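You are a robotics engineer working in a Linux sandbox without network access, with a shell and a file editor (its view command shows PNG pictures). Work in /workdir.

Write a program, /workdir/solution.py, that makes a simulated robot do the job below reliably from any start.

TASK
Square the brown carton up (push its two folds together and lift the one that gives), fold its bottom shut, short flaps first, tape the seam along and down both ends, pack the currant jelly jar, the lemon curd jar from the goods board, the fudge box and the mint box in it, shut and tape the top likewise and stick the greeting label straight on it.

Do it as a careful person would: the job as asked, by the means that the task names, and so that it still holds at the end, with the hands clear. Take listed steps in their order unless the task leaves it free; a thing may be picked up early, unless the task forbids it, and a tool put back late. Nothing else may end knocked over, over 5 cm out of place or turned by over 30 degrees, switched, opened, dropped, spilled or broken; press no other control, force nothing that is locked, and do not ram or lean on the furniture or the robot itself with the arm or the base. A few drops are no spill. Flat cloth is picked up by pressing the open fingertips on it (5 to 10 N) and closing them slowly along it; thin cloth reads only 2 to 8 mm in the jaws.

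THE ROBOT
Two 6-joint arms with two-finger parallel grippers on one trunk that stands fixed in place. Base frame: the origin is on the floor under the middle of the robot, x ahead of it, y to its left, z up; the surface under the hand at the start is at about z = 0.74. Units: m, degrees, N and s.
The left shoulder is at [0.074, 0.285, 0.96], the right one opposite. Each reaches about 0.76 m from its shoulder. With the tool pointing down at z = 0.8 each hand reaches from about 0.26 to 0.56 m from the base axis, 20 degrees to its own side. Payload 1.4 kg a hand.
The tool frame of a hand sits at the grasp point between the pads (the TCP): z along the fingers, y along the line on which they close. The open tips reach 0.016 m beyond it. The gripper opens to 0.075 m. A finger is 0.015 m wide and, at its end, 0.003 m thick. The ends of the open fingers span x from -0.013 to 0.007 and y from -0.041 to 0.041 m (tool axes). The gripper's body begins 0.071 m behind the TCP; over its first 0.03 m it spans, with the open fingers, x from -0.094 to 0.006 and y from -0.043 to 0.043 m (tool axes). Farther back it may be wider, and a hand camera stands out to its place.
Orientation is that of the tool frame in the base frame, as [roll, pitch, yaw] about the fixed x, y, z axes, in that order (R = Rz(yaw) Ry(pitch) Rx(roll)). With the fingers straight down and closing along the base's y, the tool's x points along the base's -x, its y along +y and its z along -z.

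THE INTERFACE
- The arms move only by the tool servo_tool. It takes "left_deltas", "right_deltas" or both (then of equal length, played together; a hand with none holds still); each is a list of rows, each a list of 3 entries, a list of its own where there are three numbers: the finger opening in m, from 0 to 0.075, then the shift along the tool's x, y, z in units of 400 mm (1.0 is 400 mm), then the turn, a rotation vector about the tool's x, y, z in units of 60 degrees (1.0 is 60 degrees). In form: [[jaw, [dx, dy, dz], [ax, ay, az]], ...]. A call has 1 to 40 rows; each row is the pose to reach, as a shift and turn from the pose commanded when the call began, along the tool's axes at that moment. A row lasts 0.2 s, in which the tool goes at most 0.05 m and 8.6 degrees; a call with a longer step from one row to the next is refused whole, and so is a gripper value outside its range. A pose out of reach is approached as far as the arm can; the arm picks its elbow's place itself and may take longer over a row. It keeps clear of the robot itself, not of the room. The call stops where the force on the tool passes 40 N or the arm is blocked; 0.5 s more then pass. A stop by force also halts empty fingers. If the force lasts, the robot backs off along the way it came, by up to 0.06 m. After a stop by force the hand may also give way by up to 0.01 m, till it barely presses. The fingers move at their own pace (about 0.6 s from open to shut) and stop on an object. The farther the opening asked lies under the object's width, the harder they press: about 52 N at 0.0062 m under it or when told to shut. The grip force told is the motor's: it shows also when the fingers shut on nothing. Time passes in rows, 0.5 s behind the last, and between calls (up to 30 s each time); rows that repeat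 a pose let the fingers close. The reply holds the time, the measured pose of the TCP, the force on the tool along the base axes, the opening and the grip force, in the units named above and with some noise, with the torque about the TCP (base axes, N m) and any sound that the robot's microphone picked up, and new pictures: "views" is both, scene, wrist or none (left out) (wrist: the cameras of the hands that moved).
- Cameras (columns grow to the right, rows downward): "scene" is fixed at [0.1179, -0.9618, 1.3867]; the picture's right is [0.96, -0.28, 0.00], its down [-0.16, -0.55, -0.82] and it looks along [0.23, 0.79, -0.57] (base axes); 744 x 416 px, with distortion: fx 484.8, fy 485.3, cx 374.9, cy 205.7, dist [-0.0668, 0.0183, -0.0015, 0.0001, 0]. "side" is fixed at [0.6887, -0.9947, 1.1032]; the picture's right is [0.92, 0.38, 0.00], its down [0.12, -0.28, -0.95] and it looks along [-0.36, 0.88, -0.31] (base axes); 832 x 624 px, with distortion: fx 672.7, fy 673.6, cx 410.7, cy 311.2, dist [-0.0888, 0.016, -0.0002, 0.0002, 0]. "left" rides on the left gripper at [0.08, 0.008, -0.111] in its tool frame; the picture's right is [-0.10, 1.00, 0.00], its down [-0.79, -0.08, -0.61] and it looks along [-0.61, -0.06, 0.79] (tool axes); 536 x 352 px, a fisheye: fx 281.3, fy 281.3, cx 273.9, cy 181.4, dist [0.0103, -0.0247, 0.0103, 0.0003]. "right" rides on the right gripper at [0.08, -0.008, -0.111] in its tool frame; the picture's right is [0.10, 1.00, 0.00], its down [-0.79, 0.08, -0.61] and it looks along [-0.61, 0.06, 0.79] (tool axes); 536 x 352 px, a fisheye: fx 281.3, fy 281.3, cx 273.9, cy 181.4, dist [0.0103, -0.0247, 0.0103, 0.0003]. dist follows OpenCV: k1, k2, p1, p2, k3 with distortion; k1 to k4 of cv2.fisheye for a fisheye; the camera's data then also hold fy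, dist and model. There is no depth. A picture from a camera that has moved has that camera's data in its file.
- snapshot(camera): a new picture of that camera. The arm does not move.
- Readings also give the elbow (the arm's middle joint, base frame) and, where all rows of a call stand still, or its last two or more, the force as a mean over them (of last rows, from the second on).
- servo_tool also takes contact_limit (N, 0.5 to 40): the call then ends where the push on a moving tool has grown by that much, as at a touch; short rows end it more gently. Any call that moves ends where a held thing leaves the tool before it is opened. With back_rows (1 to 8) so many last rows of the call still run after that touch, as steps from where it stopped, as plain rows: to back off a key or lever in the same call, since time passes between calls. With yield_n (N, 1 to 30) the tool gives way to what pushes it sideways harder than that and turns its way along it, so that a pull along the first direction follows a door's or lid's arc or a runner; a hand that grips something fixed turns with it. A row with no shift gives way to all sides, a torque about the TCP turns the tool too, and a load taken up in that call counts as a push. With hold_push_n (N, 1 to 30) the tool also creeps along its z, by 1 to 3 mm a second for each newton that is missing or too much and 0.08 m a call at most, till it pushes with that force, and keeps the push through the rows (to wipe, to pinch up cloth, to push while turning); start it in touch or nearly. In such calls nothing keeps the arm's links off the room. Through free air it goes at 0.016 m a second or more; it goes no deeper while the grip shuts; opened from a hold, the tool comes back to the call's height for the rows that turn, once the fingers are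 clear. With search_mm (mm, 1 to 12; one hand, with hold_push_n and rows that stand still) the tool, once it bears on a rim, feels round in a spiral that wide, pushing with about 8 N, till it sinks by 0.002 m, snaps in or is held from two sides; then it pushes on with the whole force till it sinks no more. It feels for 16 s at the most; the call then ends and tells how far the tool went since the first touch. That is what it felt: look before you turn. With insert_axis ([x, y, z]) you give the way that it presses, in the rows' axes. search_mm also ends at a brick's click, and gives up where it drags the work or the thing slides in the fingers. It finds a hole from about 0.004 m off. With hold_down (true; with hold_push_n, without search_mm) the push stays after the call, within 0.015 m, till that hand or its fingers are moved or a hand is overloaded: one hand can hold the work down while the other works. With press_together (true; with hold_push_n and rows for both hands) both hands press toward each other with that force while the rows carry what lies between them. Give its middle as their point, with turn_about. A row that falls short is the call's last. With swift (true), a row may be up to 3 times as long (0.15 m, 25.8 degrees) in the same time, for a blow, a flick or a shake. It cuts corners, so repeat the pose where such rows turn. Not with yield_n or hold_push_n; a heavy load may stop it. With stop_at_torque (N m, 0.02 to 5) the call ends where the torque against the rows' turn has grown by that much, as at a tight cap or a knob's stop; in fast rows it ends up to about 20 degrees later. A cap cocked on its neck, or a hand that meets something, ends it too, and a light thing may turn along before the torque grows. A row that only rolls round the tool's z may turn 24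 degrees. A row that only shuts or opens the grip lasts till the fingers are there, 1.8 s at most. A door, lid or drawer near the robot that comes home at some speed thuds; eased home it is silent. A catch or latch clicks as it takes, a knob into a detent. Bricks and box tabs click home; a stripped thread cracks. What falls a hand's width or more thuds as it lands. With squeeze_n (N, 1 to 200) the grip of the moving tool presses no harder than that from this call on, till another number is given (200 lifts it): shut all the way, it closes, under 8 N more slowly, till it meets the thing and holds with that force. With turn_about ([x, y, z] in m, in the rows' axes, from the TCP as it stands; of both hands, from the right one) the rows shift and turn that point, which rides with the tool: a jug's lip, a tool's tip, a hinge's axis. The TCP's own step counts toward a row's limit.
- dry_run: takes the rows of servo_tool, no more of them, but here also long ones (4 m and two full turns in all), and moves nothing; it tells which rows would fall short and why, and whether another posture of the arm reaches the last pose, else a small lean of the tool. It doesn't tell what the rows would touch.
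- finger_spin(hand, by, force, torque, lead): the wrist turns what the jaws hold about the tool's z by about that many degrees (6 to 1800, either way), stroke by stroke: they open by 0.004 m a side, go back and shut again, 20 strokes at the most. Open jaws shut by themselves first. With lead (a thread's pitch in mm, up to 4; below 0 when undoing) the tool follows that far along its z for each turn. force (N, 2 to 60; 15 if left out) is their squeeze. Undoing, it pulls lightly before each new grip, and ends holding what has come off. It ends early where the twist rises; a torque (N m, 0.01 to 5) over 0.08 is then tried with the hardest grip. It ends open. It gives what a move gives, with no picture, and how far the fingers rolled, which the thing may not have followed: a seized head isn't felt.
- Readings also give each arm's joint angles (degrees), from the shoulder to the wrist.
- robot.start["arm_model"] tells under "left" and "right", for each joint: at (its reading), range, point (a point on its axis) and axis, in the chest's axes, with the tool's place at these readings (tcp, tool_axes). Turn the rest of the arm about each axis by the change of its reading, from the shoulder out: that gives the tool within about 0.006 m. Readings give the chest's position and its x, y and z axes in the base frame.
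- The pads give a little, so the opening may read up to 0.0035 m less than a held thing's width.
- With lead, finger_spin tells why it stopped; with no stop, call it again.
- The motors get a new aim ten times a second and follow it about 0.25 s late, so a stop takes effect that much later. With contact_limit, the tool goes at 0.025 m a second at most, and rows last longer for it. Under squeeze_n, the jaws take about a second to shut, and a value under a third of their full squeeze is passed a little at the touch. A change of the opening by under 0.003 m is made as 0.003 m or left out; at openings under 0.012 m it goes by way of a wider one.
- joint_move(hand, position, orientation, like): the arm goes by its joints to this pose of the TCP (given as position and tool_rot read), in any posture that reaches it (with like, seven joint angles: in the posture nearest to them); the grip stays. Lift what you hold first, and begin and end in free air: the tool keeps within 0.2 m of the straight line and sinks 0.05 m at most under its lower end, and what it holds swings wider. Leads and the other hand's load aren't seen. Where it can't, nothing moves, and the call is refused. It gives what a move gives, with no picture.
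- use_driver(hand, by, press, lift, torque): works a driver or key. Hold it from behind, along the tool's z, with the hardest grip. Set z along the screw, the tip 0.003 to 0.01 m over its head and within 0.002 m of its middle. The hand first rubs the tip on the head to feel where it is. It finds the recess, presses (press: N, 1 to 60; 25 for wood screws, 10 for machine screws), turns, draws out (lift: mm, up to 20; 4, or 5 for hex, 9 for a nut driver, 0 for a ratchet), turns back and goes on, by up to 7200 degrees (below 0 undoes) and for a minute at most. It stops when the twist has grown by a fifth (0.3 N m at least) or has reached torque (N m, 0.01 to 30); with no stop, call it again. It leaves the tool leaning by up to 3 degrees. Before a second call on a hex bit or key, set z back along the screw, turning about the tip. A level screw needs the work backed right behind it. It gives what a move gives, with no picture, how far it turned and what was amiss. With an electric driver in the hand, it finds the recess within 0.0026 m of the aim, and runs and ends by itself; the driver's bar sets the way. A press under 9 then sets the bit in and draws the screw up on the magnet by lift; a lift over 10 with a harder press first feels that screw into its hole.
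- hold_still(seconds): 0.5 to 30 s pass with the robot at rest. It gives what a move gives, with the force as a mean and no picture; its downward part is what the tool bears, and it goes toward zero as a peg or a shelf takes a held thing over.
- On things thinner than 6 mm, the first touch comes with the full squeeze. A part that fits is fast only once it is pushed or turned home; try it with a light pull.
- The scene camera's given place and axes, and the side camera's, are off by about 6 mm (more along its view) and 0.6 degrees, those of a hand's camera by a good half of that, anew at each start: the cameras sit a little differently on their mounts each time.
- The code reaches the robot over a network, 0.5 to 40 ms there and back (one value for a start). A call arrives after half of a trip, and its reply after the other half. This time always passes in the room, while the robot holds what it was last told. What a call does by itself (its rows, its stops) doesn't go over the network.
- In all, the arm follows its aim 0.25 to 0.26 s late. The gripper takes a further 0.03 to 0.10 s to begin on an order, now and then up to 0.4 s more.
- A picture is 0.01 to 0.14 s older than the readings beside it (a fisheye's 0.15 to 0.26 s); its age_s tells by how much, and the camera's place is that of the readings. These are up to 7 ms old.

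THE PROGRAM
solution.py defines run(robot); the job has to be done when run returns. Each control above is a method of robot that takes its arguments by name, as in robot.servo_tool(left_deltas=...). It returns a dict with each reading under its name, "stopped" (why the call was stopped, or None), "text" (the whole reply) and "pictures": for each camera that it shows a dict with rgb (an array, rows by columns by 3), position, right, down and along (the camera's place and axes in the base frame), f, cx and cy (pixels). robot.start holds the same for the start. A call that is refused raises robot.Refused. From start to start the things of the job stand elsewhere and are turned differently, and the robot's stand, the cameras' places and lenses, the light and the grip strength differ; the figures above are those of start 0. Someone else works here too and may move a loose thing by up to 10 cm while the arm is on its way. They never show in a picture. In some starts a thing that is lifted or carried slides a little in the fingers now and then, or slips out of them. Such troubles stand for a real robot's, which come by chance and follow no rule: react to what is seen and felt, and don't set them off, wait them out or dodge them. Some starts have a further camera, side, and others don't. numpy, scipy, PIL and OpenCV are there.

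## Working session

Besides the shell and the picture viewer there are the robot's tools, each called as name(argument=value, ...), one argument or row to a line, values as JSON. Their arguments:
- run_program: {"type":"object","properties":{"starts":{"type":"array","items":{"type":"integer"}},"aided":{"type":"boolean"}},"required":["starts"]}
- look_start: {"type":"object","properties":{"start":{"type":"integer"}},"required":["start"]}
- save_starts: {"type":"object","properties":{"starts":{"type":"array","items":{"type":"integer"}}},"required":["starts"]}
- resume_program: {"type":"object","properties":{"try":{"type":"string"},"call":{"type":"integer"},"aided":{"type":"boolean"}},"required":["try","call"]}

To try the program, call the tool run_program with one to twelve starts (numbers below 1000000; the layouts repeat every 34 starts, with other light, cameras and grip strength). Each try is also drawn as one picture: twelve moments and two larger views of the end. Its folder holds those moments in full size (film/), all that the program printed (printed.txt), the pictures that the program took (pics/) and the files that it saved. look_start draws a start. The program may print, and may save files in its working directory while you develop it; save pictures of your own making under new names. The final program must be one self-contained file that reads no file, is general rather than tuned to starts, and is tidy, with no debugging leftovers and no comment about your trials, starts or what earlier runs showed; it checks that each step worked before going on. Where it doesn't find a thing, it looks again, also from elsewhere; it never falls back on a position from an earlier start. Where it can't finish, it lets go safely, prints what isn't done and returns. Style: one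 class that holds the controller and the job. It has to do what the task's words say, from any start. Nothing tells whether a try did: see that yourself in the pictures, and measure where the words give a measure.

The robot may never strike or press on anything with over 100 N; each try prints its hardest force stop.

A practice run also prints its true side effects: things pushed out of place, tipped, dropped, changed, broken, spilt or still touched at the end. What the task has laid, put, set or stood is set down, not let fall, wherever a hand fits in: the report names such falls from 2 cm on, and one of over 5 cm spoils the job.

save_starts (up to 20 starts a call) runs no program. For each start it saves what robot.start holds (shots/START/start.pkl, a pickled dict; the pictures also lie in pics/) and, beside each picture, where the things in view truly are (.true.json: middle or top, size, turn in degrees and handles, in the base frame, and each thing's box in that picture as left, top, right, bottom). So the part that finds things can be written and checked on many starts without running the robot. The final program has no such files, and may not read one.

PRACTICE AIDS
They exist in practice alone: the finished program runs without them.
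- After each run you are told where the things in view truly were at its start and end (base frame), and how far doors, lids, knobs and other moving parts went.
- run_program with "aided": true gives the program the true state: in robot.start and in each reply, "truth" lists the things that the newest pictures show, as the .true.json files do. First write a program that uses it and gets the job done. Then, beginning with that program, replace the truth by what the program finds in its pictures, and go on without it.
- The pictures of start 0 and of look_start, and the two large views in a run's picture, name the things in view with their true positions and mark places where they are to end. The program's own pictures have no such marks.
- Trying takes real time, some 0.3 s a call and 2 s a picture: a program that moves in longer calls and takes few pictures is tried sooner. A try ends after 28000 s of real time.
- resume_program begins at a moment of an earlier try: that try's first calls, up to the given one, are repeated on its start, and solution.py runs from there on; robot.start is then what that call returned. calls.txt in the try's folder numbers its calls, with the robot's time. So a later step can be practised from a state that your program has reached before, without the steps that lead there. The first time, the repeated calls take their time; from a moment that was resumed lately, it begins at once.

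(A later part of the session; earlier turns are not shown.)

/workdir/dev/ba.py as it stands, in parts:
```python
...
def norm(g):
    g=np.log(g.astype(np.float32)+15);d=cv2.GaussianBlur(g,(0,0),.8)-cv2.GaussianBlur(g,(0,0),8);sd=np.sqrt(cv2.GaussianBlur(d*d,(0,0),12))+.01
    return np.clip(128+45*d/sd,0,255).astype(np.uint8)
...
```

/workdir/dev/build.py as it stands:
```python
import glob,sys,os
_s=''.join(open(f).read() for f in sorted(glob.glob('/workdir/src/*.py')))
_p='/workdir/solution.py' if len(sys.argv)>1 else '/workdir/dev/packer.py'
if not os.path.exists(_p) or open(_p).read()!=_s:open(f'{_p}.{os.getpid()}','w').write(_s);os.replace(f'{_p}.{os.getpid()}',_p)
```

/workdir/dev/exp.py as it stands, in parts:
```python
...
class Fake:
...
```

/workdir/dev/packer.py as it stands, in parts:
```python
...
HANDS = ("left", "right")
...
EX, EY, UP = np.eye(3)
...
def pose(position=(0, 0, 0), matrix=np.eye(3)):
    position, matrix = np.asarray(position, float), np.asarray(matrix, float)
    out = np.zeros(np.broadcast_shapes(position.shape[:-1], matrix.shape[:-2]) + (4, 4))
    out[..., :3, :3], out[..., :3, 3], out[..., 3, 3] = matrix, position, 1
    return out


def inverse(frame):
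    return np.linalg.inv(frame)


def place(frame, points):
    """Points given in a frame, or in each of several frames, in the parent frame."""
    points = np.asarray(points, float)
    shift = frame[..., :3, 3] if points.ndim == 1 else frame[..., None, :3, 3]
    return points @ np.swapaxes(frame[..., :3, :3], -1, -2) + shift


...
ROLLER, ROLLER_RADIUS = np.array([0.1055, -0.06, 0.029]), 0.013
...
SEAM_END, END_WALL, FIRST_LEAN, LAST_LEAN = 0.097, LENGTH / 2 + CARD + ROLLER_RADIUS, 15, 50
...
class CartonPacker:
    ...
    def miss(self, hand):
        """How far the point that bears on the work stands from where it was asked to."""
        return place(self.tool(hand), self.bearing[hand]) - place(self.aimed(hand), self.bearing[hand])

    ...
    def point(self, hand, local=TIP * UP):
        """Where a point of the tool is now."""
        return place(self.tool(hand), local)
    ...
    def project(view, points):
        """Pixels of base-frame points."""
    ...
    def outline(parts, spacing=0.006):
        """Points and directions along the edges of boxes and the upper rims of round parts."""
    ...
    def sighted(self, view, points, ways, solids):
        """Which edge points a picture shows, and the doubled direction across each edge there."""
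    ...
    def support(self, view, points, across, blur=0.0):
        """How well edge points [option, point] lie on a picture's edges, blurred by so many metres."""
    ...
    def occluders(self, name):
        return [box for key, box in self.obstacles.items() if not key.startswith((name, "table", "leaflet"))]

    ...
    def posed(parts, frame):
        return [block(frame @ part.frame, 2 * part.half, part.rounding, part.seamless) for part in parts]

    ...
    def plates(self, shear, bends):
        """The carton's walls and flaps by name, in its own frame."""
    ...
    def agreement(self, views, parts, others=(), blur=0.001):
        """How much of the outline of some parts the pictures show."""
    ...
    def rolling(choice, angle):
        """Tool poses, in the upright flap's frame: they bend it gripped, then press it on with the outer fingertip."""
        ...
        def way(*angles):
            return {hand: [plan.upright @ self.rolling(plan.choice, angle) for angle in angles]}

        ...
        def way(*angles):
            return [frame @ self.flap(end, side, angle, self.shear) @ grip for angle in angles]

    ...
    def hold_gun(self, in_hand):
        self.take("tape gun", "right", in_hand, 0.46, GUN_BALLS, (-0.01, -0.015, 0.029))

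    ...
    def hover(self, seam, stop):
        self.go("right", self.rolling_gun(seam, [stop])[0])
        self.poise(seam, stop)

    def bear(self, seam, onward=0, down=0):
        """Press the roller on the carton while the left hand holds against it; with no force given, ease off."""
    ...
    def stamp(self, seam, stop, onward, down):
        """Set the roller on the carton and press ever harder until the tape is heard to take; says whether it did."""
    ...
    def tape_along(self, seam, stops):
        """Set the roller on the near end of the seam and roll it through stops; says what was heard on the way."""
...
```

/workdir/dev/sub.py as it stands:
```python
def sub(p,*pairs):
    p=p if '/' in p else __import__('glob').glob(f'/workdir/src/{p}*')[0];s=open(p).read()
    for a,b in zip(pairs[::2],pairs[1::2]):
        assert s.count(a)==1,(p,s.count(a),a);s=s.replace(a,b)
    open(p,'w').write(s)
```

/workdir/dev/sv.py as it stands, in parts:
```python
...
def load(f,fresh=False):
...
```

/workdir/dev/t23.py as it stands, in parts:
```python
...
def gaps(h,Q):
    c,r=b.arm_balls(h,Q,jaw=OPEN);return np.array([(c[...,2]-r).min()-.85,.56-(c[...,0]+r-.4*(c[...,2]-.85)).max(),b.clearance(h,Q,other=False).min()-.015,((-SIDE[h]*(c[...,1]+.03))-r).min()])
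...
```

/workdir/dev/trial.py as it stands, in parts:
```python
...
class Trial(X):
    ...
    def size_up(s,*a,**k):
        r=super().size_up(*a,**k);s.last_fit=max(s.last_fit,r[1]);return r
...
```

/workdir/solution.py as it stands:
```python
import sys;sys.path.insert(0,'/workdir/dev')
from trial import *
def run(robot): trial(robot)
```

```bash
cd /workdir; mkdir -p tmp/src_092; cp src/*.py tmp/src_092/; cat > /tmp/e1.py <<'EOF'
import sys;sys.path.insert(0,'/workdir/dev')
from sub import sub
sub('76_','''                self.hold_gun(inverse(plan.held))
''','''                self.hold_gun(inverse(plan.held))
                self.roller = ROLLER - 0.003 * EX
''',
'''        self.bearing["right"] = place(self.load["right"].frame, ROLLER)
''','''        self.bearing["right"] = place(self.load["right"].frame, self.roller)
''',
'''pose(-ROLLER) @''','''pose(-self.roller) @''',
'''    def tape_along(self, seam, stops):
        """Set the roller on the near end of the seam and roll it through stops; says what was heard on the way."""
        if not self.stamp(seam, (-SEAM_END, ROLLER_RADIUS, FIRST_LEAN), 0, 1):
            raise RuntimeError("the tape does not take on the seam")
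        self.bear(seam, 0.8, 7)
''','''    def tape_along(self, seam, start, stops):
        """Set the roller on the seam, feel its height there and roll it through stops; says what was heard rolling."""
        if not self.stamp(seam, (start, ROLLER_RADIUS, FIRST_LEAN), 0, 1):
            raise RuntimeError("the tape does not take on the seam")
        self.bear(seam, 0.8, 7)
        self.roller = self.roller + np.clip(self.miss("right")[2], -0.006, 0.006) * EX
        self.bearing["right"] = place(self.load["right"].frame, self.roller)
''',
'''        self.hover(seam, (-SEAM_END, r + 0.022, FIRST_LEAN))
        heard = self.tape_along(seam, [stop])
''','''        self.hover(seam, (-0.084, r + 0.022, FIRST_LEAN))
        heard = self.tape_along(seam, -0.084, [stop])
''',
'''self.tape_along(seam, [(-0.02, r, first + 5)''','''self.tape_along(seam, -SEAM_END, [(-0.02, r, first + 5)''')
sub('00_','''LAST_LEAN = 0.097,''','''LAST_LEAN = 0.095,''','TAIL = (-0.012,','TAIL = (-0.013,',
'''        self.gun_marks = None
''','''        self.gun_marks = None
        self.roller = ROLLER
''')
EOF
python3 /tmp/e1.py; python3 dev/build.py; ls dev; grep -n "ROLLER\b" src/*.py; grep -n "tack\|tape_along" runs/092_start81/log.txt | head -40
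```

```text
__pycache__
ba.py
ba2.py
ba3.py
balls.py
build.py
dry.py
dryq.py
e_block.py
e_square.py
e_tip.py
exp.py
exp_old.py
lay.py
lib.py
lk.py
mont.py
onpaper.py
packer.py
paper.py
pv.py
show.py
sub.py
sv.py
t1.py
t10.py
t11.py
t12.py
t13.py
t14.py
t15.py
t16.py
t2.py
t20.py
t21.py
t22.py
t23.py
t3.py
t30.py
t4.py
t40.py
t41.py
t42.py
t43.py
t44.py
t45.py
t46.py
t47.py
t48.py
t5.py
t6.py
t7.py
t8.py
t9.py
t_bottom.py
t_lean.py
t_long.py
t_one.py
t_pinch.py
t_steady.py
t_tail.py
t_tape.py
t_top.py
tab.py
tab2.py
trial.py
src/00_head.py:167:ROLLER, ROLLER_RADIUS = np.array([0.1055, -0.06, 0.029]), 0.013
src/00_head.py:175:                  disc(ROLLER, 0.026, 0.052), brick([-0.124, -0.025, 0.029], [0.127, 0.021, 0.031])],
src/00_head.py:260:        self.roller = ROLLER
src/76_tape.py:46:                self.roller = ROLLER - 0.003 * EX
154:[197] 477s tack:2019 l[378 -118 999] e[-3 0 -1] o5/1 r0 w75.0 
155:[200] 483s tack:2021 l[380 -120 945] e[-0 -2 5] o56/9 r1 w75.0 F[-0 1 8] q[0 3 2 5 -0 0] 
156:[201] 485s tack:2023 l[382 -123 929] e[2 -4 7] o77/13 r1 w26.4 F[0 -0 8] q[0 3 3 8 -1 -0] 
157:[202] 492s tack:2028 r[501 -213 1146] e[-1 -0 -1] o43/10 r1 w21.9 
159:[204] 493s tack:2028 r[499 -234 954] e[-2 -0 -1] o42/10 r0 w21.9 
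160:[205] 495s tape_along:1994 r[502 -234 934] e[0 -0 1] o41/9 r0 w21.9 
161:[206] 496s tape_along:1994 l[381 -121 925] e[0 -2 4] o73/13 r1 w26.4 F[-0 0 8] q[0 3 3 7 -1 -0] r[496 -233 927] e[-6 1 -6] o12/3 r1 w21.9 F[2 0 -0] q[0 -1 -0 -2 0 -1] 
163:[207] 498s tape_along:1994 l[381 -121 925] e[0 -2 4] o73/13 r1 w26.4 F[-1 0 9] q[0 3 3 7 -1 -0] r[496 -232 927] e[-5 2 -6] o1/1 r1 w21.9 F[-1 -0 -2] q[0 -0 0 0 0 -0] rip 
164:[208] 499s tape_along:1996 l[381 -121 925] e[1 -2 3] o76/13 r1 w26.4 F[0 0 9] q[0 3 2 8 -0 0] r[496 -230 928] e[-5 3 -5] o20/5 r1 w21.9 F[1 0 2] q[0 0 1 3 -0 1] 
166:[209] 504s tape_along:1997 r[426 -166 927] e[-5 1 -5] o23/5 r1 w21.9 F[3 -2 2] q[1 -0 1 3 0 1] rip rip rip 
167:[210] 506s tape_along:1998 l[381 -121 925] e[1 -3 4] o73/13 r1 w26.4 F[-1 1 7] q[0 3 2 8 -0 0] r[428 -167 929] e[-3 -0 -3] o46/10 r1 w21.9 
169:[211] 508s tack:2030 r[505 -236 1024] e[1 -1 1] o38/8 r0 w21.9 snap 
170:[212] 509s tack:2031 l[381 -119 928] e[1 -0 -4] o11/1 r1 w26.4 
171:[213] 510s tack:2032 l[382 -119 976] e[1 -0 -4] o11/1 r0 w26.4 
198:[237] 544s tape_along:1994 r[500 -232 933] e[-0 1 0] o42/9 r0 w21.9 
199:[238] 546s tape_along:1994 l[428 -83 939] e[1 0 -0] o1/1 r0 w0.0 r[494 -231 927] e[-6 1 -6] o12/3 r1 w21.9 F[2 -0 1] q[0 -1 -0 -1 0 -1] 
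201:[239] 547s tape_along:1994 l[428 -83 939] e[1 0 -0] o1/1 r0 w0.0 r[494 -231 927] e[-6 1 -6] o1/0 r1 w21.9 F[0 0 2] q[0 -0 0 0 1 -0] rip 
202:[240] 549s tape_along:1996 l[428 -83 939] e[1 0 -0] o1/1 r0 w0.0 r[494 -229 928] e[-6 3 -5] o19/5 r1 w21.9 F[-2 -1 1] q[0 0 1 3 -0 1] 
205:[242] 562s tape_along:1997 r[336 -99 891] e[-23 -0 -42] o19/3 r6 w21.9 F[1 2 -2] q[0 -0 -1 -2 1 -1] rip rip rip rip rip rip rip rip 
206:[243] 564s tape_along:1998 l[429 -83 939] e[1 1 -1] o1/1 r0 w0.0 r[357 -100 923] e[-2 -2 -10] o37/7 r2 w21.9 
265:[301] 675s tape_along:1994 r[510 -240 934] e[1 1 1] o40/9 r0 w21.9 
267:[302] 676s tape_along:1994 l[415 -74 940] e[1 -0 0] o2/1 r1 w0.0 r[506 -239 927] e[-3 2 -6] o12/3 r1 w21.9 F[6 -2 2] q[0 -1 -0 -1 0 -0] rip 
268:[303] 678s tape_along:1996 l[415 -74 940] e[1 -0 0] o2/1 r1 w0.0 r[505 -237 928] e[-4 4 -5] o20/5 r1 w21.9 F[0 -1 0] q[0 -0 1 3 -0 1] 
271:[305] 691s tape_along:1997 r[363 -106 926] e[-4 4 -7] o16/3 r1 w21.9 F[0 -1 3] q[0 1 0 1 -1 3] rip rip rip rip rip rip rip rip rip 
272:[306] 693s tape_along:1998 l[415 -74 940] e[1 0 0] o2/1 r1 w0.0 r[367 -112 929] e[1 -2 -4] o33/6 r0 w21.9 
524:[581] 1350s tack:2019 l[400 -149 927] e[4 -2 1] o3/0 r1 w75.0 
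525:[584] 1356s tack:2021 l[396 -148 872] e[-0 -1 7] o61/10 r1 w75.0 F[-0 1 8] q[0 3 2 5 -0 0] 
526:[585] 1358s tack:2023 l[402 -153 861] e[6 -6 13] o83/14 r3 w26.4 F[0 0 9] q[0 3 3 8 -1 0] 
527:[586] 1365s tack:2028 r[508 -249 1074] e[-1 2 1] o35/8 r0 w21.9 
529:[588] 1366s tack:2028 r[506 -269 882] e[-2 3 1] o35/8 r0 w21.9 
530:[590] 1370s tape_along:1994 r[510 -269 860] e[2 2 1] o34/8 r0 w21.9 
531:[591] 1372s tape_along:1994 l[398 -149 852] e[2 -2 4] o73/12 r1 w26.2 F[-0 1 7] q[0 3 3 6 -1 0] r[506 -270 853] e[-2 2 -5] o6/2 r1 w21.9 F[3 -1 2] q[-0 -0 0 -1 -0 -1] 
533:[592] 1373s tape_along:1994 l[398 -149 852] e[2 -2 4] o72/12 r1 w26.2 F[-0 -0 8] q[0 3 3 7 -1 0] r[506 -270 853] e[-2 1 -5] o7/1 r1 w21.9 F[-0 1 1] q[-0 0 0 1 -0 -1] rip 
534:[593] 1375s tape_along:1996 l[398 -149 851] e[1 -2 4] o75/13 r1 w26.2 F[-0 1 7] q[0 3 2 7 -0 0] r[506 -269 853] e[-2 3 -5] o26/6 r1 w21.9 F[-3 1 1] q[0 1 1 4 -0 1] 
536:[594] 1379s tape_along:1997 r[438 -198 853] e[-5 1 -5] o23/5 r1 w21.9 F[3 -2 3] q[1 -0 1 3 0 1] rip rip rip 
537:[595] 1381s tape_along:1998 l[398 -150 852] e[1 -3 4] o73/12 r1 w26.2 F[-0 1 7] q[0 3 2 7 -1 -0] r[440 -199 855] e[-3 -0 -4] o46/10 r1 w21.9 
539:[596] 1383s tack:2030 r[509 -273 950] e[-1 1 1] o39/8 r0 w21.9 snap 
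540:[597] 1384s tack:2031 l[397 -146 854] e[1 1 -3] o10/1 r0 w26.2 
541:[598] 1385s tack:2032 l[396 -145 903] e[0 2 -3] o11/1 r1 w26.2 
568:[623] 1421s tape_along:1994 r[509 -268 861] e[3 1 3] o33/8 r0 w21.9 
```

```bash
cd /workdir; ls runs/09[12]_start*/look*.pkl runs/08[467]_start*/look*.pkl | wc -l; cat dev/t_long.py | head -30; cat dev/exp.py; grep -h "^\[.*fold(" runs/092_start82/log.txt
```

```text
603
import sys;sys.path.insert(0,'/workdir/dev')
from trial import *
from exp import Fake
import os
os.chdir('/workdir/tmp')
for run in ('091_start75','091_start80','091_start71','091_start79','087_start74','086_start52','084_start43'):
  for ck,end,far,near in ((run+'/s9','top','back','front'),(run+'/s3','bottom','front','back')):
    b=Trial(Fake(3),ck)
    b.shear=2;b.greatest_lead=.038
    b.bends.update({(end,'left'):84,(end,'right'):84,(end,far):42,(end,near):0});b.note('carton',b.at['carton'])
    b.goal['right']=np.radians(REST['right'])
    t=time.process_time();p=b.plan_long(end,near,True);F=b.at['carton'];t=time.process_time()-t
    T=np.array([F@b.flap(end,near,a,2)@p.grip for a in (0,25,40,45,50,55,65,78)])
    print(ck,'grip',fmt(p.grip[:3,3]+.015*p.grip[:3,2],1e3),np.round(p.grip[:3,2],2),f'worth {p.worth:.3f} t {t:.1f}','far',fmt(b.fitting(T,[b.obstacles[f'carton {end} {far}']],0.004).min(),1e3),'box',fmt(b.fitting(T[-1],[block(F,[.217,.157,.1])],0.004),1e3),'margin',fmt(b.solve('left',T)[1].min()))
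    print(fmt(np.degrees(b.solve('left',T[[0,3,-1]])[0]-b.offset['left'])))
"development harness: logs calls, checkpoints state, prints truth"
import os,sys,pickle,subprocess
exec(open('/workdir/dev/build.py').read().replace('len(sys.argv)>1','False'))
from packer import *
np.set_printoptions(precision=4,suppress=True,linewidth=170)
HZ=dict(front=.051,back=.051,left=.047,right=.047)
CACHE={}
class Proxy:
    def __init__(s,robot,n=0): s.r=robot;s.start=robot.start;s.Refused=getattr(robot,'Refused',Exception);s.n=n;s.truth={}
    def __getattr__(s,k):
        if k.startswith('__'):raise AttributeError(k)
        def f(**kw):
            r=getattr(s.r,k)(**kw);s.n+=1
            if r.get('truth'):s.truth={t['name']:t for t in r['truth']}
            ex=[l for l in r['text'].split('\n') if l and not l.startswith(('time','left_','right_','chest','left joints allow','right joints allow','truth','taken','stops so far','stopped in'))]
            if ex or r['stopped']:print(f'   [{s.n}]',r['stopped'],ex,r['left_ft_force'],r['right_ft_force'],file=open('log.txt','a'))
            return r
        return f
class Fake:
    def __init__(s,n): s.start=pickle.load(open(f'/workdir/shots/{n}/start.pkl','rb'))
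class X(CartonPacker):
    def __init__(s,robot,ck=None):
        super().__init__(Proxy(robot))
        if ck:
            d=pickle.load(open('/workdir/runs/'+ck+'.pkl','rb'));s.robot.n=d.pop('n');s.robot.truth=d.pop('truth',{});s.__dict__.update(d)
            for o in s.obstacles.values():o.__dict__.setdefault('seamless',())
        else:
            s.robot.truth={t['name']:t for t in robot.start.get('truth',[])}
    def ck(s,name):
        d={k:v for k,v in s.__dict__.items() if k not in('robot','box')};d['n']=s.robot.n;d['truth']=s.robot.truth
        pickle.dump(d,open(name+'.pkl','wb'));print('CK',name,'call',s.robot.n,'t',s.reply['time'])
    def rep(s,tag='',hs=HANDS):
        o=f"[{s.robot.n}] {s.reply['time']:.0f}s {tag}"
        for h in hs:
            T=s.tool(h);A=s.aimed(h);t=place(T,[0,0,TIP])
            o+=f" |{h[0]} tip{t.round(3)} e{((t-place(A,[0,0,TIP]))*1000).round(0)} r{np.degrees(rotvec(T[:3,:3]@A[:3,:3].T)).round(0)} F{np.round(s.reply[h+'_ft_force'])} w{s.width(h)*1000:.1f}"
        print(o.replace('. ',' ').replace('.]',']').replace('  ',' ').replace('  ',' '))
    def state(s,c='scene'):
        v=s.snap(c);o=''
        for n,t in sorted(s.robot.truth.items()):
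            if n=='brown carton':o=f"C{t['centre']} yaw{t['yaw']} tilt{t['tilt']} "+o
            elif 'now' in t:o+=' '+''.join(w[0] if w!='back' else 'K' for w in n.split()[2:])+f"={t['now']:.0f}"
            elif 'gun' in n:o+=f" gun{t['centre']} {t['yaw']} {t['tilt']}"
        print('     ',o);return v
[105] 238s fold(2) [453 -197 867] 134 err [3 1 1] [0 -0 -1] shear -2/-1 fit 0.80 bl80/81
[124] 287s fold(2) [456 -191 867] 133 err [4 1 1] [0 -0 -0] shear 0/1 fit 0.84 bl80/81 br83/81
[145] 338s fold(2) [457 -192 867] 132 err [4 1 1] [0 -0 -1] shear 0/1 fit 0.71 bl84/87 br84/86 bf44/45
[163] 387s fold(2) [459 -195 867] 132 err [4 -1 1] [0 -0 -0] shear 0/1 fit 0.61 bl84/88 br84/88 bf44/44 bb43/44
[498] 1116s fold(2) [449 -198 793] 129 err [4 -1 0] [0 -0 -0] shear 2/1 fit 0.79 tl63/63
[517] 1164s fold(2) [451 -196 793] 129 err [4 1 0] [0 0 -1] shear 2/1 fit 0.72 tl63/63 tr-2/68
[528] 1185s fold(2) [451 -197 793] 130 err [3 0 1] [0 -0 0] shear 2/1 fit 0.75 tl63/63 tr-1/68
[540] 1208s fold(2) [451 -197 793] 130 err [3 0 1] [0 -0 0] shear 2/1 fit 0.70 tl63/63 tr-2/68
[552] 1232s fold(2) [451 -196 793] 129 err [4 1 1] [0 -0 -1] shear 2/1 fit 0.65 tl63/63 tr2/68
[585] 1309s fold(2) [452 -198 793] 129 err [4 1 1] [0 -0 -0] shear 2/1 fit 0.72 tl84/85 tr84/87 tb42/41
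[603] 1360s fold(2) [453 -199 793] 129 err [4 -0 1] [0 -0 -0] shear 2/1 fit 0.62 tl84/87 tr84/87 tf41/44 tb42/41
```

```bash
cd /workdir; cat > dev/t_flap.py <<'EOF'
import sys,glob;sys.path.insert(0,'/workdir/dev')
from trial import *
from exp import Fake
from scipy.spatial import cKDTree
os.chdir('/workdir/tmp')
out=[]
b=Trial(Fake(3))
A=np.arange(-12,100,4)
for f in sorted(glob.glob('/workdir/runs/09[12]_start*/look*.pkl')+glob.glob('/workdir/runs/08[467]_start*/look*.pkl')):
    d=pickle.load(open(f,'rb'))
    if len(d['a'])<2 or not d['a'][1] or d['truth'] is None:continue
    b.obstacles=d['before']['obstacles'];b.bends=dict(d['before']['bends']);sh=d['truth'][1];F=d['got']
    if np.abs(F-d['truth'][0])[:3,3].max()>.012:continue
    for key in d['a'][1]:
        if key not in d['truth'][2]:continue
        name=' '.join(key);others=b.posed([p for k,p in b.plates(sh,b.bends).items() if k!=name],F)
        tree=cKDTree(b.outline(others,.003)[0]);S=[]
        for a in A:
            part=b.posed([b.plates(sh,{**b.bends,key:a})[name]],F);P,W=b.outline(part);D=tree.query(P)[0];row=np.zeros(4)
            for v in d['V']:
                seen,ac=b.sighted(v,P,W,part+others+b.occluders('carton'))
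                if seen.any():
                    s=b.support(v,P[None,seen],ac,.0014)[0]-.1;row+=[s.sum(),s[D[seen]>.006].sum(),s[D[seen]>.01].sum(),s[np.abs(W[seen,2])<.05].sum() if a<80 else s[D[seen]>.006].sum()]
            S.append(row)
        out.append((f[14:],key,b.bends[key],d['truth'][2][key],np.array(S)))
pickle.dump(out,open('flapS.pkl','wb'));print(len(out))
EOF
time OMP_NUM_THREADS=1 python3 dev/t_flap.py; cat > dev/t_flap2.py <<'EOF'
import pickle,numpy as np
O=pickle.load(open('/workdir/tmp/flapS.pkl','rb'));A=np.arange(-12,100,4)
for col in range(4):
  for w in (.03,.1,.2,.3):
    bad=[];gaps=[]
    for f,k,pri,t,S in O:
        s=S[:,col]-w*abs(A-pri);a=A[s.argmax()]
        near=abs(A-t)<=6;gaps.append(s[near].max()-s[abs(A-t)>12].max())
        if abs(a-t)>7:bad.append(f'{f[:3]}_{f[9:11]}/{f[16:-4]} {k[0][0]}{k[1][0]} p{pri:.0f} t{t:.0f} g{a}')
    print(col,w,len(bad),np.percentile(gaps,[1,5,25,50]).round(1),bad[:8])
EOF
python3 dev/t_flap2.py
```

```text
200
0 0.03 11 [-9.2 -0.2 32.1 58. ] ['084_43/113 br p73 t98 g24', '084_43/524 tr p73 t65 g0', '086_52/530 tr p73 t78 g0', '086_52/540 tr p1 t78 g-8', '091_71/537 tr p73 t78 g-4', '091_79/193 br p73 t81 g-12', '091_79/571 tr p73 t78 g96', '092_82/517 tr p73 t68 g-4']
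0 0.1 11 [-9.6 -0.7 31.1 60. ] ['084_43/113 br p73 t98 g24', '084_43/524 tr p73 t65 g0', '086_52/530 tr p73 t78 g0', '086_52/540 tr p1 t78 g-8', '091_71/537 tr p73 t78 g-4', '091_79/571 tr p73 t78 g88', '091_80/121 bl p73 t29 g96', '092_82/517 tr p73 t68 g84']
0 0.2 8 [-16.4   4.4  35.7  62.9] ['084_43/113 br p73 t98 g84', '086_52/540 tr p1 t78 g-8', '091_79/571 tr p73 t78 g88', '091_80/121 bl p73 t29 g96', '092_82/517 tr p73 t68 g84', '092_82/528 tr p-2 t68 g0', '092_82/540 tr p-1 t68 g0', '092_82/552 tr p-2 t68 g4']
0 0.3 9 [-23.2   7.4  37.   65.8] ['084_43/113 br p73 t98 g84', '084_43/534 tr p0 t65 g0', '086_52/540 tr p1 t78 g-8', '091_79/571 tr p73 t78 g88', '091_80/121 bl p73 t29 g96', '092_82/517 tr p73 t68 g84', '092_82/528 tr p-2 t68 g0', '092_82/540 tr p-1 t68 g0']
1 0.03 7 [-5.3  3.5 34.4 57.9] ['084_43/113 br p73 t98 g24', '091_71/537 tr p73 t78 g-4', '091_79/193 br p73 t81 g-12', '091_79/571 tr p73 t78 g96', '092_82/517 tr p73 t68 g-4', '092_82/528 tr p-2 t68 g0', '092_82/540 tr p-1 t68 g0']
1 0.1 6 [-6.   3.9 35.3 60.8] ['084_43/113 br p73 t98 g84', '091_79/571 tr p73 t78 g88', '091_80/121 bl p73 t29 g96', '092_82/517 tr p73 t68 g-4', '092_82/528 tr p-2 t68 g0', '092_82/540 tr p-1 t68 g0']
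1 0.2 8 [-9.3  8.  37.2 63.1] ['084_43/113 br p73 t98 g84', '084_43/534 tr p0 t65 g-4', '086_52/540 tr p1 t78 g-8', '091_79/571 tr p73 t78 g88', '091_80/121 bl p73 t29 g96', '092_82/517 tr p73 t68 g84', '092_82/528 tr p-2 t68 g0', '092_82/540 tr p-1 t68 g0']
1 0.3 7 [-12.    7.6  38.5  65.5] ['084_43/113 br p73 t98 g84', '084_43/534 tr p0 t65 g-4', '086_52/540 tr p1 t78 g-8', '091_80/121 bl p73 t29 g96', '092_82/517 tr p73 t68 g84', '092_82/528 tr p-2 t68 g0', '092_82/540 tr p-1 t68 g0']
2 0.03 4 [-1.5  6.4 33.9 56.8] ['084_43/113 br p73 t98 g84', '091_79/571 tr p73 t78 g88', '092_82/517 tr p73 t68 g84', '092_82/528 tr p-2 t68 g0']
2 0.1 6 [-4.4  6.6 35.1 59.9] ['084_43/113 br p73 t98 g84', '091_79/571 tr p73 t78 g88', '091_80/121 bl p73 t29 g96', '092_82/517 tr p73 t68 g84', '092_82/528 tr p-2 t68 g0', '092_82/540 tr p-1 t68 g0']
2 0.2 7 [-8.9  6.9 36.9 62.4] ['084_43/113 br p73 t98 g84', '086_52/540 tr p1 t78 g-8', '091_79/571 tr p73 t78 g88', '091_80/121 bl p73 t29 g96', '092_82/517 tr p73 t68 g84', '092_82/528 tr p-2 t68 g0', '092_82/540 tr p-1 t68 g0']
2 0.3 6 [-10.2   7.   38.2  64.4] ['084_43/113 br p73 t98 g84', '084_43/534 tr p0 t65 g36', '086_52/540 tr p1 t78 g-8', '091_80/121 bl p73 t29 g96', '092_82/528 tr p-2 t68 g0', '092_82/540 tr p-1 t68 g0']
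3 0.03 7 [-5.9  5.7 23.2 39.4] ['084_43/113 br p73 t98 g84', '084_43/534 tr p0 t65 g84', '091_79/571 tr p73 t78 g96', '092_82/517 tr p73 t68 g84', '092_82/528 tr p-2 t68 g0', '092_82/540 tr p-1 t68 g0', '092_82/552 tr p-2 t68 g4']
3 0.1 8 [-8.9  6.9 26.  41.5] ['084_43/113 br p73 t98 g84', '084_43/534 tr p0 t65 g36', '091_79/571 tr p73 t78 g88', '091_80/121 bl p73 t29 g96', '092_82/517 tr p73 t68 g84', '092_82/528 tr p-2 t68 g0', '092_82/540 tr p-1 t68 g0', '092_82/552 tr p-2 t68 g4']
3 0.2 8 [-14.9   6.4  27.8  43.1] ['084_43/113 br p73 t98 g84', '084_43/534 tr p0 t65 g36', '091_79/571 tr p73 t78 g88', '091_80/121 bl p73 t29 g96', '092_82/517 tr p73 t68 g84', '092_82/528 tr p-2 t68 g0', '092_82/540 tr p-1 t68 g0', '092_82/552 tr p-2 t68 g4']
3 0.3 8 [-21.7   6.7  29.2  45.8] ['084_43/113 br p73 t98 g84', '084_43/534 tr p0 t65 g36', '086_52/540 tr p1 t78 g-8', '091_80/121 bl p73 t29 g96', '092_82/517 tr p73 t68 g84', '092_82/528 tr p-2 t68 g0', '092_82/540 tr p-1 t68 g0', '092_82/552 tr p-2 t68 g4']
real	0m30.708s
user	0m28.392s
sys	0m1.419s
```

```bash
cd /workdir; cat > dev/t_flap3.py <<'EOF'
import sys,glob;sys.path.insert(0,'/workdir/dev')
from trial import *
from exp import Fake
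b=Trial(Fake(3));rows=[]
for f in sys.argv[1:]:
    d=pickle.load(open(f'/workdir/runs/{f}.pkl','rb'));b.obstacles=d['before']['obstacles'];key=d['a'][1][0];name=' '.join(key);F=d['got'];sh=d['truth'][1];b.bends={**d['before']['bends'],**d['truth'][2]}
    others=b.posed([p for k,p in b.plates(sh,b.bends).items() if k!=name],F);part=b.posed([b.plates(sh,b.bends)[name]],F);P,W=b.outline(part);ims=[]
    for v in d['V'][:2]:
        im=cv2.resize(v.rgb,None,fx=2,fy=2);seen,ac=b.sighted(v,P,W,part+others+b.occluders('carton'))
        s=b.support(v,P[None,seen],ac,.0014)[0]
        c=b.project(v,F[None,:3,3]+.05*UP)[0]*2
        for (x,y),q in zip(b.project(v,P[seen])*2+.5,s):cv2.circle(im,(int(x),int(y)),1,(0,255,0) if q>.3 else (255,0,0),-1)
        x,y=np.clip(c-260,0,[im.shape[1]-520,im.shape[0]-520]).astype(int);ims.append(im[y:y+520,x:x+520])
    rows.append(np.hstack(ims))
cv2.imwrite('/workdir/tmp/o.png',np.vstack(rows)[...,::-1])
EOF
python3 dev/t_flap3.py 092_start82/look517 091_start71/look537
```

```text
/workdir/dev/packer.py:1004: RuntimeWarning: Mean of empty slice.
  width = round(blur * view.focal[0] / np.linalg.norm(points[0].mean(0) - view.frame[:3, 3]))
numpy/_core/_methods.py:136: RuntimeWarning: invalid value encountered in divide
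  ret = um.true_divide(
Traceback (most recent call last):
  File "/workdir/dev/t_flap3.py", line 10, in <module>
    s=b.support(v,P[None,seen],ac,.0014)[0]
      ~~~~~~~~~^^^^^^^^^^^^^^^^^^^^^^^^^
  File "/workdir/dev/packer.py", line 1004, in support
    width = round(blur * view.focal[0] / np.linalg.norm(points[0].mean(0) - view.frame[:3, 3]))
ValueError: cannot convert float NaN to integer
```

View /workdir/tmp/o.png

```text
The path /workdir/tmp/o.png does not exist. Please provide a valid path.
```

```bash
cd /workdir; sed -i 's/s=b.support(v,P\[None,seen\],ac,.0014)\[0\]/s=b.support(v,P[None,seen],ac,.0014)[0] if seen.any() else []/; s/zip(b.project(v,P\[seen\])\*2+.5,s)/zip(b.project(v,P)[seen]*2+.5,s)/' dev/t_flap3.py; python3 dev/t_flap3.py 092_start82/look517 091_start71/look537
```

```text
(no output)
```

View /workdir/tmp/o.png

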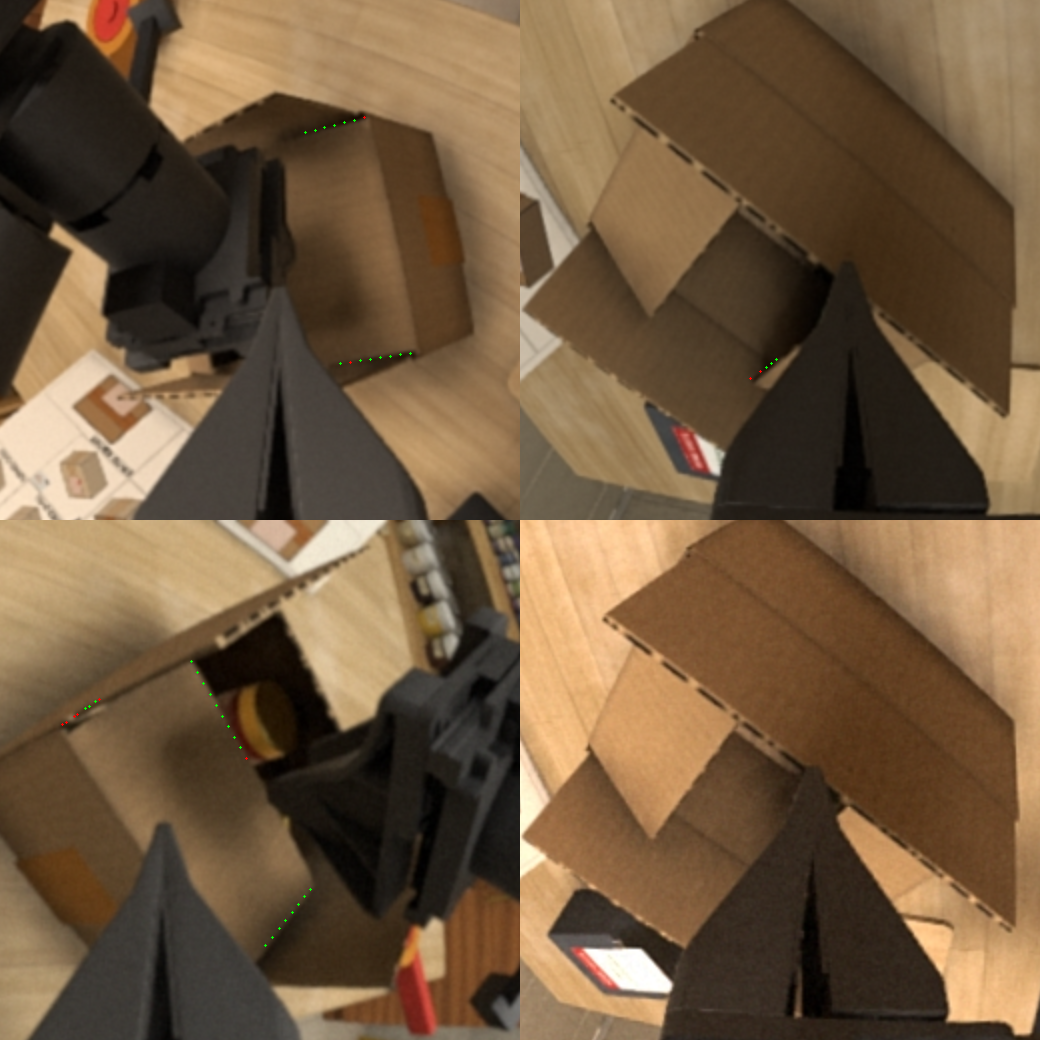

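```bash
cd /workdir; cat src/55_scene.py; sed -n 1,87p src/30_cam.py
```

```text
    # ------------------------------------------------------------------ the things on the table

    def parts(self, name):
        return list(self.plates(self.shear, self.bends).values()) if name == "carton" else self.shapes[name][0]

    def forget(self, name):
        """A thing that is in the hand, or gone, is no obstacle."""
        self.obstacles = {key: box for key, box in self.obstacles.items() if not key.startswith(name)}

    def note(self, name, frame):
        """Record where a thing stands."""
        self.forget(name)
        self.at[name] = frame
        parts = self.plates(self.shear, self.bends) if name == "carton" else dict(enumerate(self.parts(name)))
        if name == "tape gun":
            parts["frame"] = block(pose([0.06, -0.035, 0.029], spin(2, -25)), [0.12, 0.05, 0.058])
        if name == "label":
            self.obstacles["feeder"] = block(frame @ pose([0.0255, 0, 0.037]), [0.118, 0.12, 0.074])
        self.obstacles.update(zip((f"{name} {key}" for key in parts), self.posed(parts.values(), frame)))

    def is_over(self, frame, name):
        """Whether a frame stands over the goods board, or over the upright carton."""
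        size = [LENGTH, WIDTH, 1] if name == "carton" else [0.18, 0.18, 1]
        return bool(self.distance(frame[:3, 3], block(self.at[name], size)) < 0)

    def grounded(self, name, frame):
        """A thing's frame set level on what lies below it."""
        raised = name in GOODS and (self.is_over(frame, "goods board") or self.is_over(frame, "carton"))
        return pose(np.r_[frame[:2, 3], TABLE + BOARD * raised], spin(2, heading(frame[:3, 0])))

    def search(self, views, name, frame, reach):
        """The places within reach of a frame where the pictures may show a thing, the likeliest first."""
        parts, hues, period = self.shapes.get(name, (self.parts(name), [], 360))
        lying = parts is LYING_JAR
        places = self.likely_places(views, LYING_PLAN if lying else parts, frame, reach, period / 2)
        if lying or name == "label":
            places = [(at @ pose([0, y, 0], spin(2, turn)), score) for at, score in places
                      for y in ((0, -0.012, 0.012) if lying else [0]) for turn in (0, 180)]
        taken = [at[:2, 3] for other, at in self.at.items() if other not in (name, "carton", "goods board")]
        rated = [(score ** 2 * min(share + 0.1, 0.4), at) for at, score in places
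                 if all(np.linalg.norm(at[:2, 3] - spot) > 0.045 for spot in taken)
                 for share in [min(self.hue_share(views, at, hues))] if share > 0.1]
        return [at for _, at in sorted(rated, key=lambda pair: -pair[0])]

    def rate(self, views, name, frame, reach):
        """A thing's best frame near a given one, and how well its edges and hues fit there."""
        parts, hues, period = self.shapes.get(name, (self.parts(name), [], 360))
        found = [self.match(views, name, parts, frame, far, 500 * far * (period > 0)) for far in (reach, 2.5 * reach)]
        frame, fit = max(found, key=lambda pair: pair[1])
        return frame, fit - 0.22 * (max(self.hue_share(views, frame, hues)) <= 0.1)

    def is_plain(self, name):
        """Whether a thing, as it lies, shows long clear edges from close by, so that a better fit is asked of it."""
        return name.endswith(("box", "gun")) or self.lies(name)

    def confirm(self, views, name, frame, reach=0.012):
        """A thing's exact frame if it plainly stands near the given one, else None."""
        frame, fit = self.rate(views, name, frame, reach)
        return frame if fit - 0.25 * self.is_plain(name) > LIKELY else None

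    def discover(self, views, name, frame, reach):
        """Look for a thing within reach of a frame, lying in any way that it can; says whether it is found."""
        found = [(None, LIKELY, self.shapes[name])]
        for shape in (SHAPES[name], *TIPPED.get(name, ())):
            self.shapes[name] = shape
            for at in self.search(views, name, frame, reach)[:10 if self.lies(name) else 3]:
                at, fit = self.rate(views, name, self.grounded(name, at), 0.008)
                found.append((at, fit - 0.25 * self.is_plain(name), shape))
        frame, _, self.shapes[name] = max(found, key=lambda entry: entry[1])
        if frame is not None:
            self.note(name, frame)
        return frame is not None

    def take_stock(self, views, points):
        """Find the table's edge, the leaflet and all the things of the job."""
        wood = self.grid(pose(TABLE * UP), (0.35, 0.65), (-0.6, 0.3), 0.01)
        for hand in HANDS:
            samples = [self.resample(view, wood) for view in views if view.name == hand]
            self.wood[hand] = np.median(np.vstack([self.tones(rgb[seen]) for rgb, seen in samples]), 0)
        nearest = np.sort(points[self.on_table(points, True), 0])[2]
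        rim = self.grid(pose(TABLE * UP), (nearest - 0.07, nearest + 0.03), (-0.6, 0.2), 0.003)
        self.edge = rim[self.level_field(views, rim)[2:-6, :, 0].mean(1).argmax() + 2, 0, 0]
        self.obstacles["table"] = brick([self.edge + 0.5, 0, TABLE - 0.1], [1.0, 2.0, 0.2])
        self.note_leaflet(points)
        for name in ("tape gun", "label", "fudge box", "mint box", "currant jelly jar", "lemon curd jar", "carton"):
            start = pose([0.5, -0.15, TABLE + BOARD * (name in GOODS)])
            if name == "carton":
                start = self.lying(start)
            for spot in (None, (0.4, 0.15), (0.4, -0.4), (0.6, 0.1), (0.55, -0.25), (0.3, -0.1)):
                if spot:
                    views = views + [self.lookout("left" if spot[1] > -0.15 else "right", np.r_[spot, TABLE])]
                places = self.search(views, name, start, (0.35, 0.6))
                frame, fit = self.rate(views, name, places[0], 0.005) if places else (None, 0)
                if fit > LIKELY:
                    self.note(name, frame)
                    break
            else:
                raise RuntimeError(f"the {name} is not found")
        middle = pose(np.r_[np.mean([self.at[name][:2, 3] for name in GOODS], 0), TABLE], self.at["mint box"][:3, :3])
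        self.note("goods board", self.match(views, "goods board", self.parts("goods board"), middle, 0.008, 3)[0])

    def note_leaflet(self, points):
        """The leaflet is the largest leaning plane among the points above the table."""
        points = points[(np.abs(points - [0.75, -0.3, TABLE + 0.17]) < [0.3, 0.4, 0.15]).all(1)]
        if len(points) < 30:
            return
        a, b, c = points[np.random.default_rng(0).integers(len(points), size=(3, 500))]
        normals = unit(np.cross(b - a, c - a) + 1e-9 * UP)
        inside = (np.abs(((points - a[:, None]) * normals[:, None]).sum(-1)) < 0.003) & (np.abs(normals[:, 2:]) < 0.8)
        points = points[inside[inside.sum(1).argmax()]]
        normal = np.linalg.svd(points - points.mean(0))[2][2]
        face = pose(points.mean(0), aim(normal * np.sign(normal[2]), UP))
        low, high = np.percentile(place(inverse(face), points)[:, 1], [3, 97])
        middle = [(TABLE + 0.12 - face[2, 3]) / face[2, 0], (low + high) / 2, -0.05]
        self.obstacles["leaflet"] = block(face @ pose(middle), [0.38, max(high - low + 0.12, 0.47), 0.1])

    def lookout(self, hand, target, distance=0.3, steepness=60, earlier=(), dip=20):
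        """Take a picture of a point from a clear posture, as unlike the earlier ones as can be."""
        azimuth = heading(target - self.base[hand])
        axes = attitude(*np.meshgrid(azimuth + np.arange(-75, 76, 15), np.arange(-45, 61, 15),
                                     np.arange(-120, 121, 30))).reshape(-1, 3, 3)
        sight = np.tile(axes @ spin(1, -dip)[:, 2], (2, 1))
        away = np.repeat([distance, 1.25 * distance], len(axes))
        eyes = target - away[:, None] * sight
        tools = pose(eyes - np.tile(axes @ self.mount[hand][:3, 3], (2, 1)), np.tile(axes, (2, 1, 1)))
        effort = np.abs(self.solve(hand, tools)[0] - self.goal[hand]).max(1)
        cost = (np.degrees(np.arcsin(-sight[:, 2])) - steepness) ** 2 / 40000 + 0.1 * (away - distance) + 0.004 * effort
        for view in earlier:
            cost = cost + 0.05 * np.maximum(sight @ unit(target - view.frame[:3, 3]) - 0.6, 0)
        best = self.choose(hand, tools[:, None], cost, enough=0.045, jaw=0)[0]
        self.go(hand, tools[best], 0, hold=2)
        return self.snap(hand)

    def locate(self, name, hand, steepness=60):
        """Look a thing up afresh; it may have been moved, or have fallen."""
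        views, last = [], self.at[name]
        self.rest(MATE[hand])
        for attempt in range(5):
            spot = last[:3, 3] + 0.04 * UP - (0.04 * last[:3, 0] if name == "tape gun" else 0)
            views.append(self.lookout(hand, spot, 0.25 + 0.05 * min(attempt, 2), steepness, views))
            frame = None if self.fallen else self.confirm(views, name, last)
            if frame is not None:
                self.note(name, frame)
            if frame is not None or attempt and self.discover(views, name, last, 0.1 + 0.03 * attempt):
                return self.at[name]
        raise RuntimeError(f"the {name} is not found again")

    def reach_for(self, name, plan, jaw, back):
        """Bring an open hand just short of a thing and look that it is still there: the plan, made exact."""
        for attempt in range(4):
            frame, chosen = self.at[name], plan()
            hand, near = chosen.hand, backed(frame @ chosen.grip, back)
            self.make_way(hand, near)
            self.go(hand, near, jaw)
            self.settle(hand)
            seen = self.confirm([self.snap(hand)], name, frame, 0.008)
            if seen is not None:
                self.note(name, seen)
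                if np.abs(seen - frame)[:2, 3].max() > 0.005:
                    self.line(**{hand: backed(seen @ chosen.grip, back)}, speed=0.06)
                return chosen
            if np.abs(self.locate(name, hand) - frame)[:2, 3].max() < 0.005 and attempt:
                self.go(hand, near, jaw)
                self.settle(hand)
                return chosen
        raise RuntimeError(f"the {name} is not where the hand looks for it")
    # ------------------------------------------------------------------ cameras

    def view(self, name, picture):
        """A picture with its lens and its true pose as far as that is known."""
        axes = np.array([picture["right"], picture["down"], picture["along"]]).T
        given = pose(picture["position"], Rotation.from_matrix(axes).as_matrix())
        view = SimpleNamespace(
            name=name, rgb=picture["rgb"], mask=None, fields={}, fisheye=picture.get("model") == "fisheye",
            focal=np.array([picture["f"], picture.get("fy", picture["f"])]),
            centre=np.array([picture["cx"], picture["cy"]]), lens=np.array(picture.get("dist", [0] * 5), float),
            read={h: self.joints(h) - self.offset[h] for h in HANDS}, jaw={h: self.width(h) for h in HANDS})
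        if name in HANDS:
            self.mount.setdefault(name, inverse(self.read_pose(name)) @ given)
        else:
            self.fixed.setdefault(name, given)
        return self.located(view)

    def located(self, view):
        name = view.name
        if name in HANDS:
            view.frame = self.forward(name, view.read[name] + self.offset[name]) @ self.mount[name]
        else:
            view.frame = self.fixed[name]
        return view

    def snap(self, name):
        return self.view(name, self.robot.snapshot(camera=name)["pictures"][name])

    @staticmethod
    def project(view, points):
        """Pixels of base-frame points."""
        p = (np.asarray(points, float) - view.frame[:3, 3]) @ view.frame[:3, :3]
        k = view.lens
        if view.fisheye:
            r = np.hypot(p[..., 0], p[..., 1]) + 1e-12
            t = np.minimum(np.arctan2(r, p[..., 2]), 1.5)
            xy = p[..., :2] * (t * np.polyval([k[3], k[2], k[1], k[0], 1], t * t) / r)[..., None]
        else:
            x, y = np.moveaxis(p[..., :2] / np.maximum(p[..., 2:], 1e-3), -1, 0)
            r2 = np.minimum(x * x + y * y, 2)
            gain = np.polyval([k[4], k[1], k[0], 1], r2)
            xy = np.stack([x * gain + 2 * k[2] * x * y + k[3] * (r2 + 2 * x * x),
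                           y * gain + k[2] * (r2 + 2 * y * y) + 2 * k[3] * x * y], -1)
        return xy * view.focal + view.centre

    @staticmethod
    def rays(view, pixels):
        """Base-frame directions of pixels."""
        matrix = np.array([[view.focal[0], 0, view.centre[0]], [0, view.focal[1], view.centre[1]], [0, 0, 1]])
        undistort = cv2.fisheye.undistortPoints if view.fisheye else cv2.undistortPoints
        xy = undistort(np.asarray(pixels, float).reshape(-1, 1, 2), matrix, view.lens).reshape(-1, 2)
        return unit(np.c_[xy, np.ones(len(xy))]) @ view.frame[:3, :3].T

    def unhidden(self, view):
        """Mask of the pixels that show neither the robot's arms nor the lens's dark corners."""
        mask = np.ones(view.rgb.shape[:2], np.uint8)
        for hand in HANDS:
            load, self.load[hand] = self.load[hand], None
            centres, radii = self.arm_balls(hand, view.read[hand] + self.offset[hand], view.jaw[hand])
            self.load[hand] = load
            away = centres - view.frame[:3, 3]
            far = np.linalg.norm(away, axis=1)
            seen = (away @ view.frame[:3, 2] > 0.25 * far) & (far > 0.075)
            grow = 0.004 if hand == view.name else 0.012
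            for (u, v), r in zip(self.project(view, centres[seen]), (1.25 * radii[seen] + grow) / far[seen]):
                cv2.circle(mask, (int(u), int(v)), int(r * view.focal[0]), 0, -1)
        if view.fisheye:
            v, u = np.indices(mask.shape)
            mask[np.hypot(u - view.centre[0], v - view.centre[1]) > 1.03 * view.focal[0]] = 0
        return mask

    def resample(self, view, points, image=None):
        """The picture's values at a grid of base-frame points, and where these are in plain view."""
        if view.mask is None:
            view.mask = self.unhidden(view)
        uv = self.project(view, points).astype(np.float32)
        ahead = (points - view.frame[:3, 3]) @ view.frame[:3, 2] > 0.01
        values = cv2.remap(view.rgb if image is None else image, uv[..., 0], uv[..., 1], cv2.INTER_LINEAR,
                           borderMode=cv2.BORDER_REPLICATE)
        return values, (cv2.remap(view.mask, uv[..., 0], uv[..., 1], cv2.INTER_NEAREST) > 0) & ahead

    @staticmethod
    def grid(frame, x_range, y_range, step):
        """Points of a frame's xy plane; rows run along its x, columns along its y."""
        x, y = np.meshgrid(np.arange(*x_range, step), np.arange(*y_range, step), indexing="ij")
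        return place(frame, np.stack([x, y, 0 * x], -1))
```

```bash
cd /workdir; grep -n "agreement" src/*.py; cat > /tmp/e2.py <<'EOF'
import sys;sys.path.insert(0,'/workdir/dev')
from sub import sub
sub('60_','''    def agreement(self, views, parts, others=(), blur=0.001):
        """How much of the outline of some parts the pictures show."""
        points, ways = self.outline(parts)
        total = 0.0
        for view in views:
            seen, across = self.sighted(view, points, ways, list(parts) + list(others) + self.occluders("carton"))
''','''    def agreement(self, views, parts, others, blur):
        """How much of the outline of some parts the pictures show, away from the outline of others."""
        points, ways = self.outline(parts)
        own = cdist(points, self.outline(others)[0]).min(1) > 0.01
        points, ways, total = points[own], ways[own], 0.0
        for view in views if own.any() else ():
            seen, across = self.sighted(view, points, ways, parts + others + self.occluders("carton"))
''',
'''            for hand in (h for h in HANDS if self.load[h] is None):
                views.append''','''            free = [hand for hand in HANDS if self.load[hand] is None]
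            for hand in sorted(free, key=lambda h: np.linalg.norm(self.point(h) - expected[:3, 3])):
                views.append''',
'''0.0002 * step) - 0.03 * abs''','''0.0002 * step) - 0.05 * abs''')
sub('00_','''from scipy.spatial.transform''','''from scipy.spatial.distance import cdist
from scipy.spatial.transform''')
EOF
python3 /tmp/e2.py; python3 dev/build.py; cat > dev/t_flap4.py <<'EOF'
import sys,glob;sys.path.insert(0,'/workdir/dev')
from trial import *
from exp import Fake
os.chdir('/workdir/tmp')
b=Trial(Fake(3));E=[]
for f in sorted(glob.glob('/workdir/runs/09[12]_start*/look*.pkl'))[int(sys.argv[1])::2]:
    d=pickle.load(open(f,'rb'))
    if len(d['a'])<2 or not d['a'][1] or d['truth'] is None:continue
    b.obstacles=d['before']['obstacles'];b.bends=dict(d['before']['bends']);b.shear=d['before']['shear']
    F,fit=b.size_up(d['V'],d['got'],.005,0,d['a'][1])
    for key in d['a'][1]:
        if key in d['truth'][2]:
            e=b.bends[key]-d['truth'][2][key];E.append(e)
            if abs(e)>5:print(f[14:],key,d['before']['bends'][key],b.bends[key],d['truth'][2][key])
print(len(E),np.median(np.abs(E)))
EOF
export OMP_NUM_THREADS=1; time (python3 dev/t_flap4.py 0 & python3 dev/t_flap4.py 1; wait)
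```

```text
src/60_see.py:44:    def agreement(self, views, parts, others=(), blur=0.001):
src/60_see.py:73:                self.bends[key] = max(angles, key=lambda angle: self.agreement(
091_start79/look571.pkl ('top', 'right') 73.2 90 78.4
091_start80/look175.pkl ('bottom', 'left') 73.2 13 18.9
092_start82/look124.pkl ('bottom', 'right') 73.2 98 80.7
092_start82/look517.pkl ('top', 'right') 73.2 87 68.0
092_start82/look540.pkl ('top', 'right') -1 0 68.0
36 0.8500000000000014
091_start79/look193.pkl ('bottom', 'right') 73.2 -13 80.9
091_start80/look121.pkl ('bottom', 'left') 73.2 84 29.4
091_start80/look152.pkl ('bottom', 'left') 32 24 12.3
092_start82/look528.pkl ('top', 'right') -2 0 68.0
42 1.1999999999999993
real	0m23.422s
user	0m41.707s
sys	0m2.562s
```

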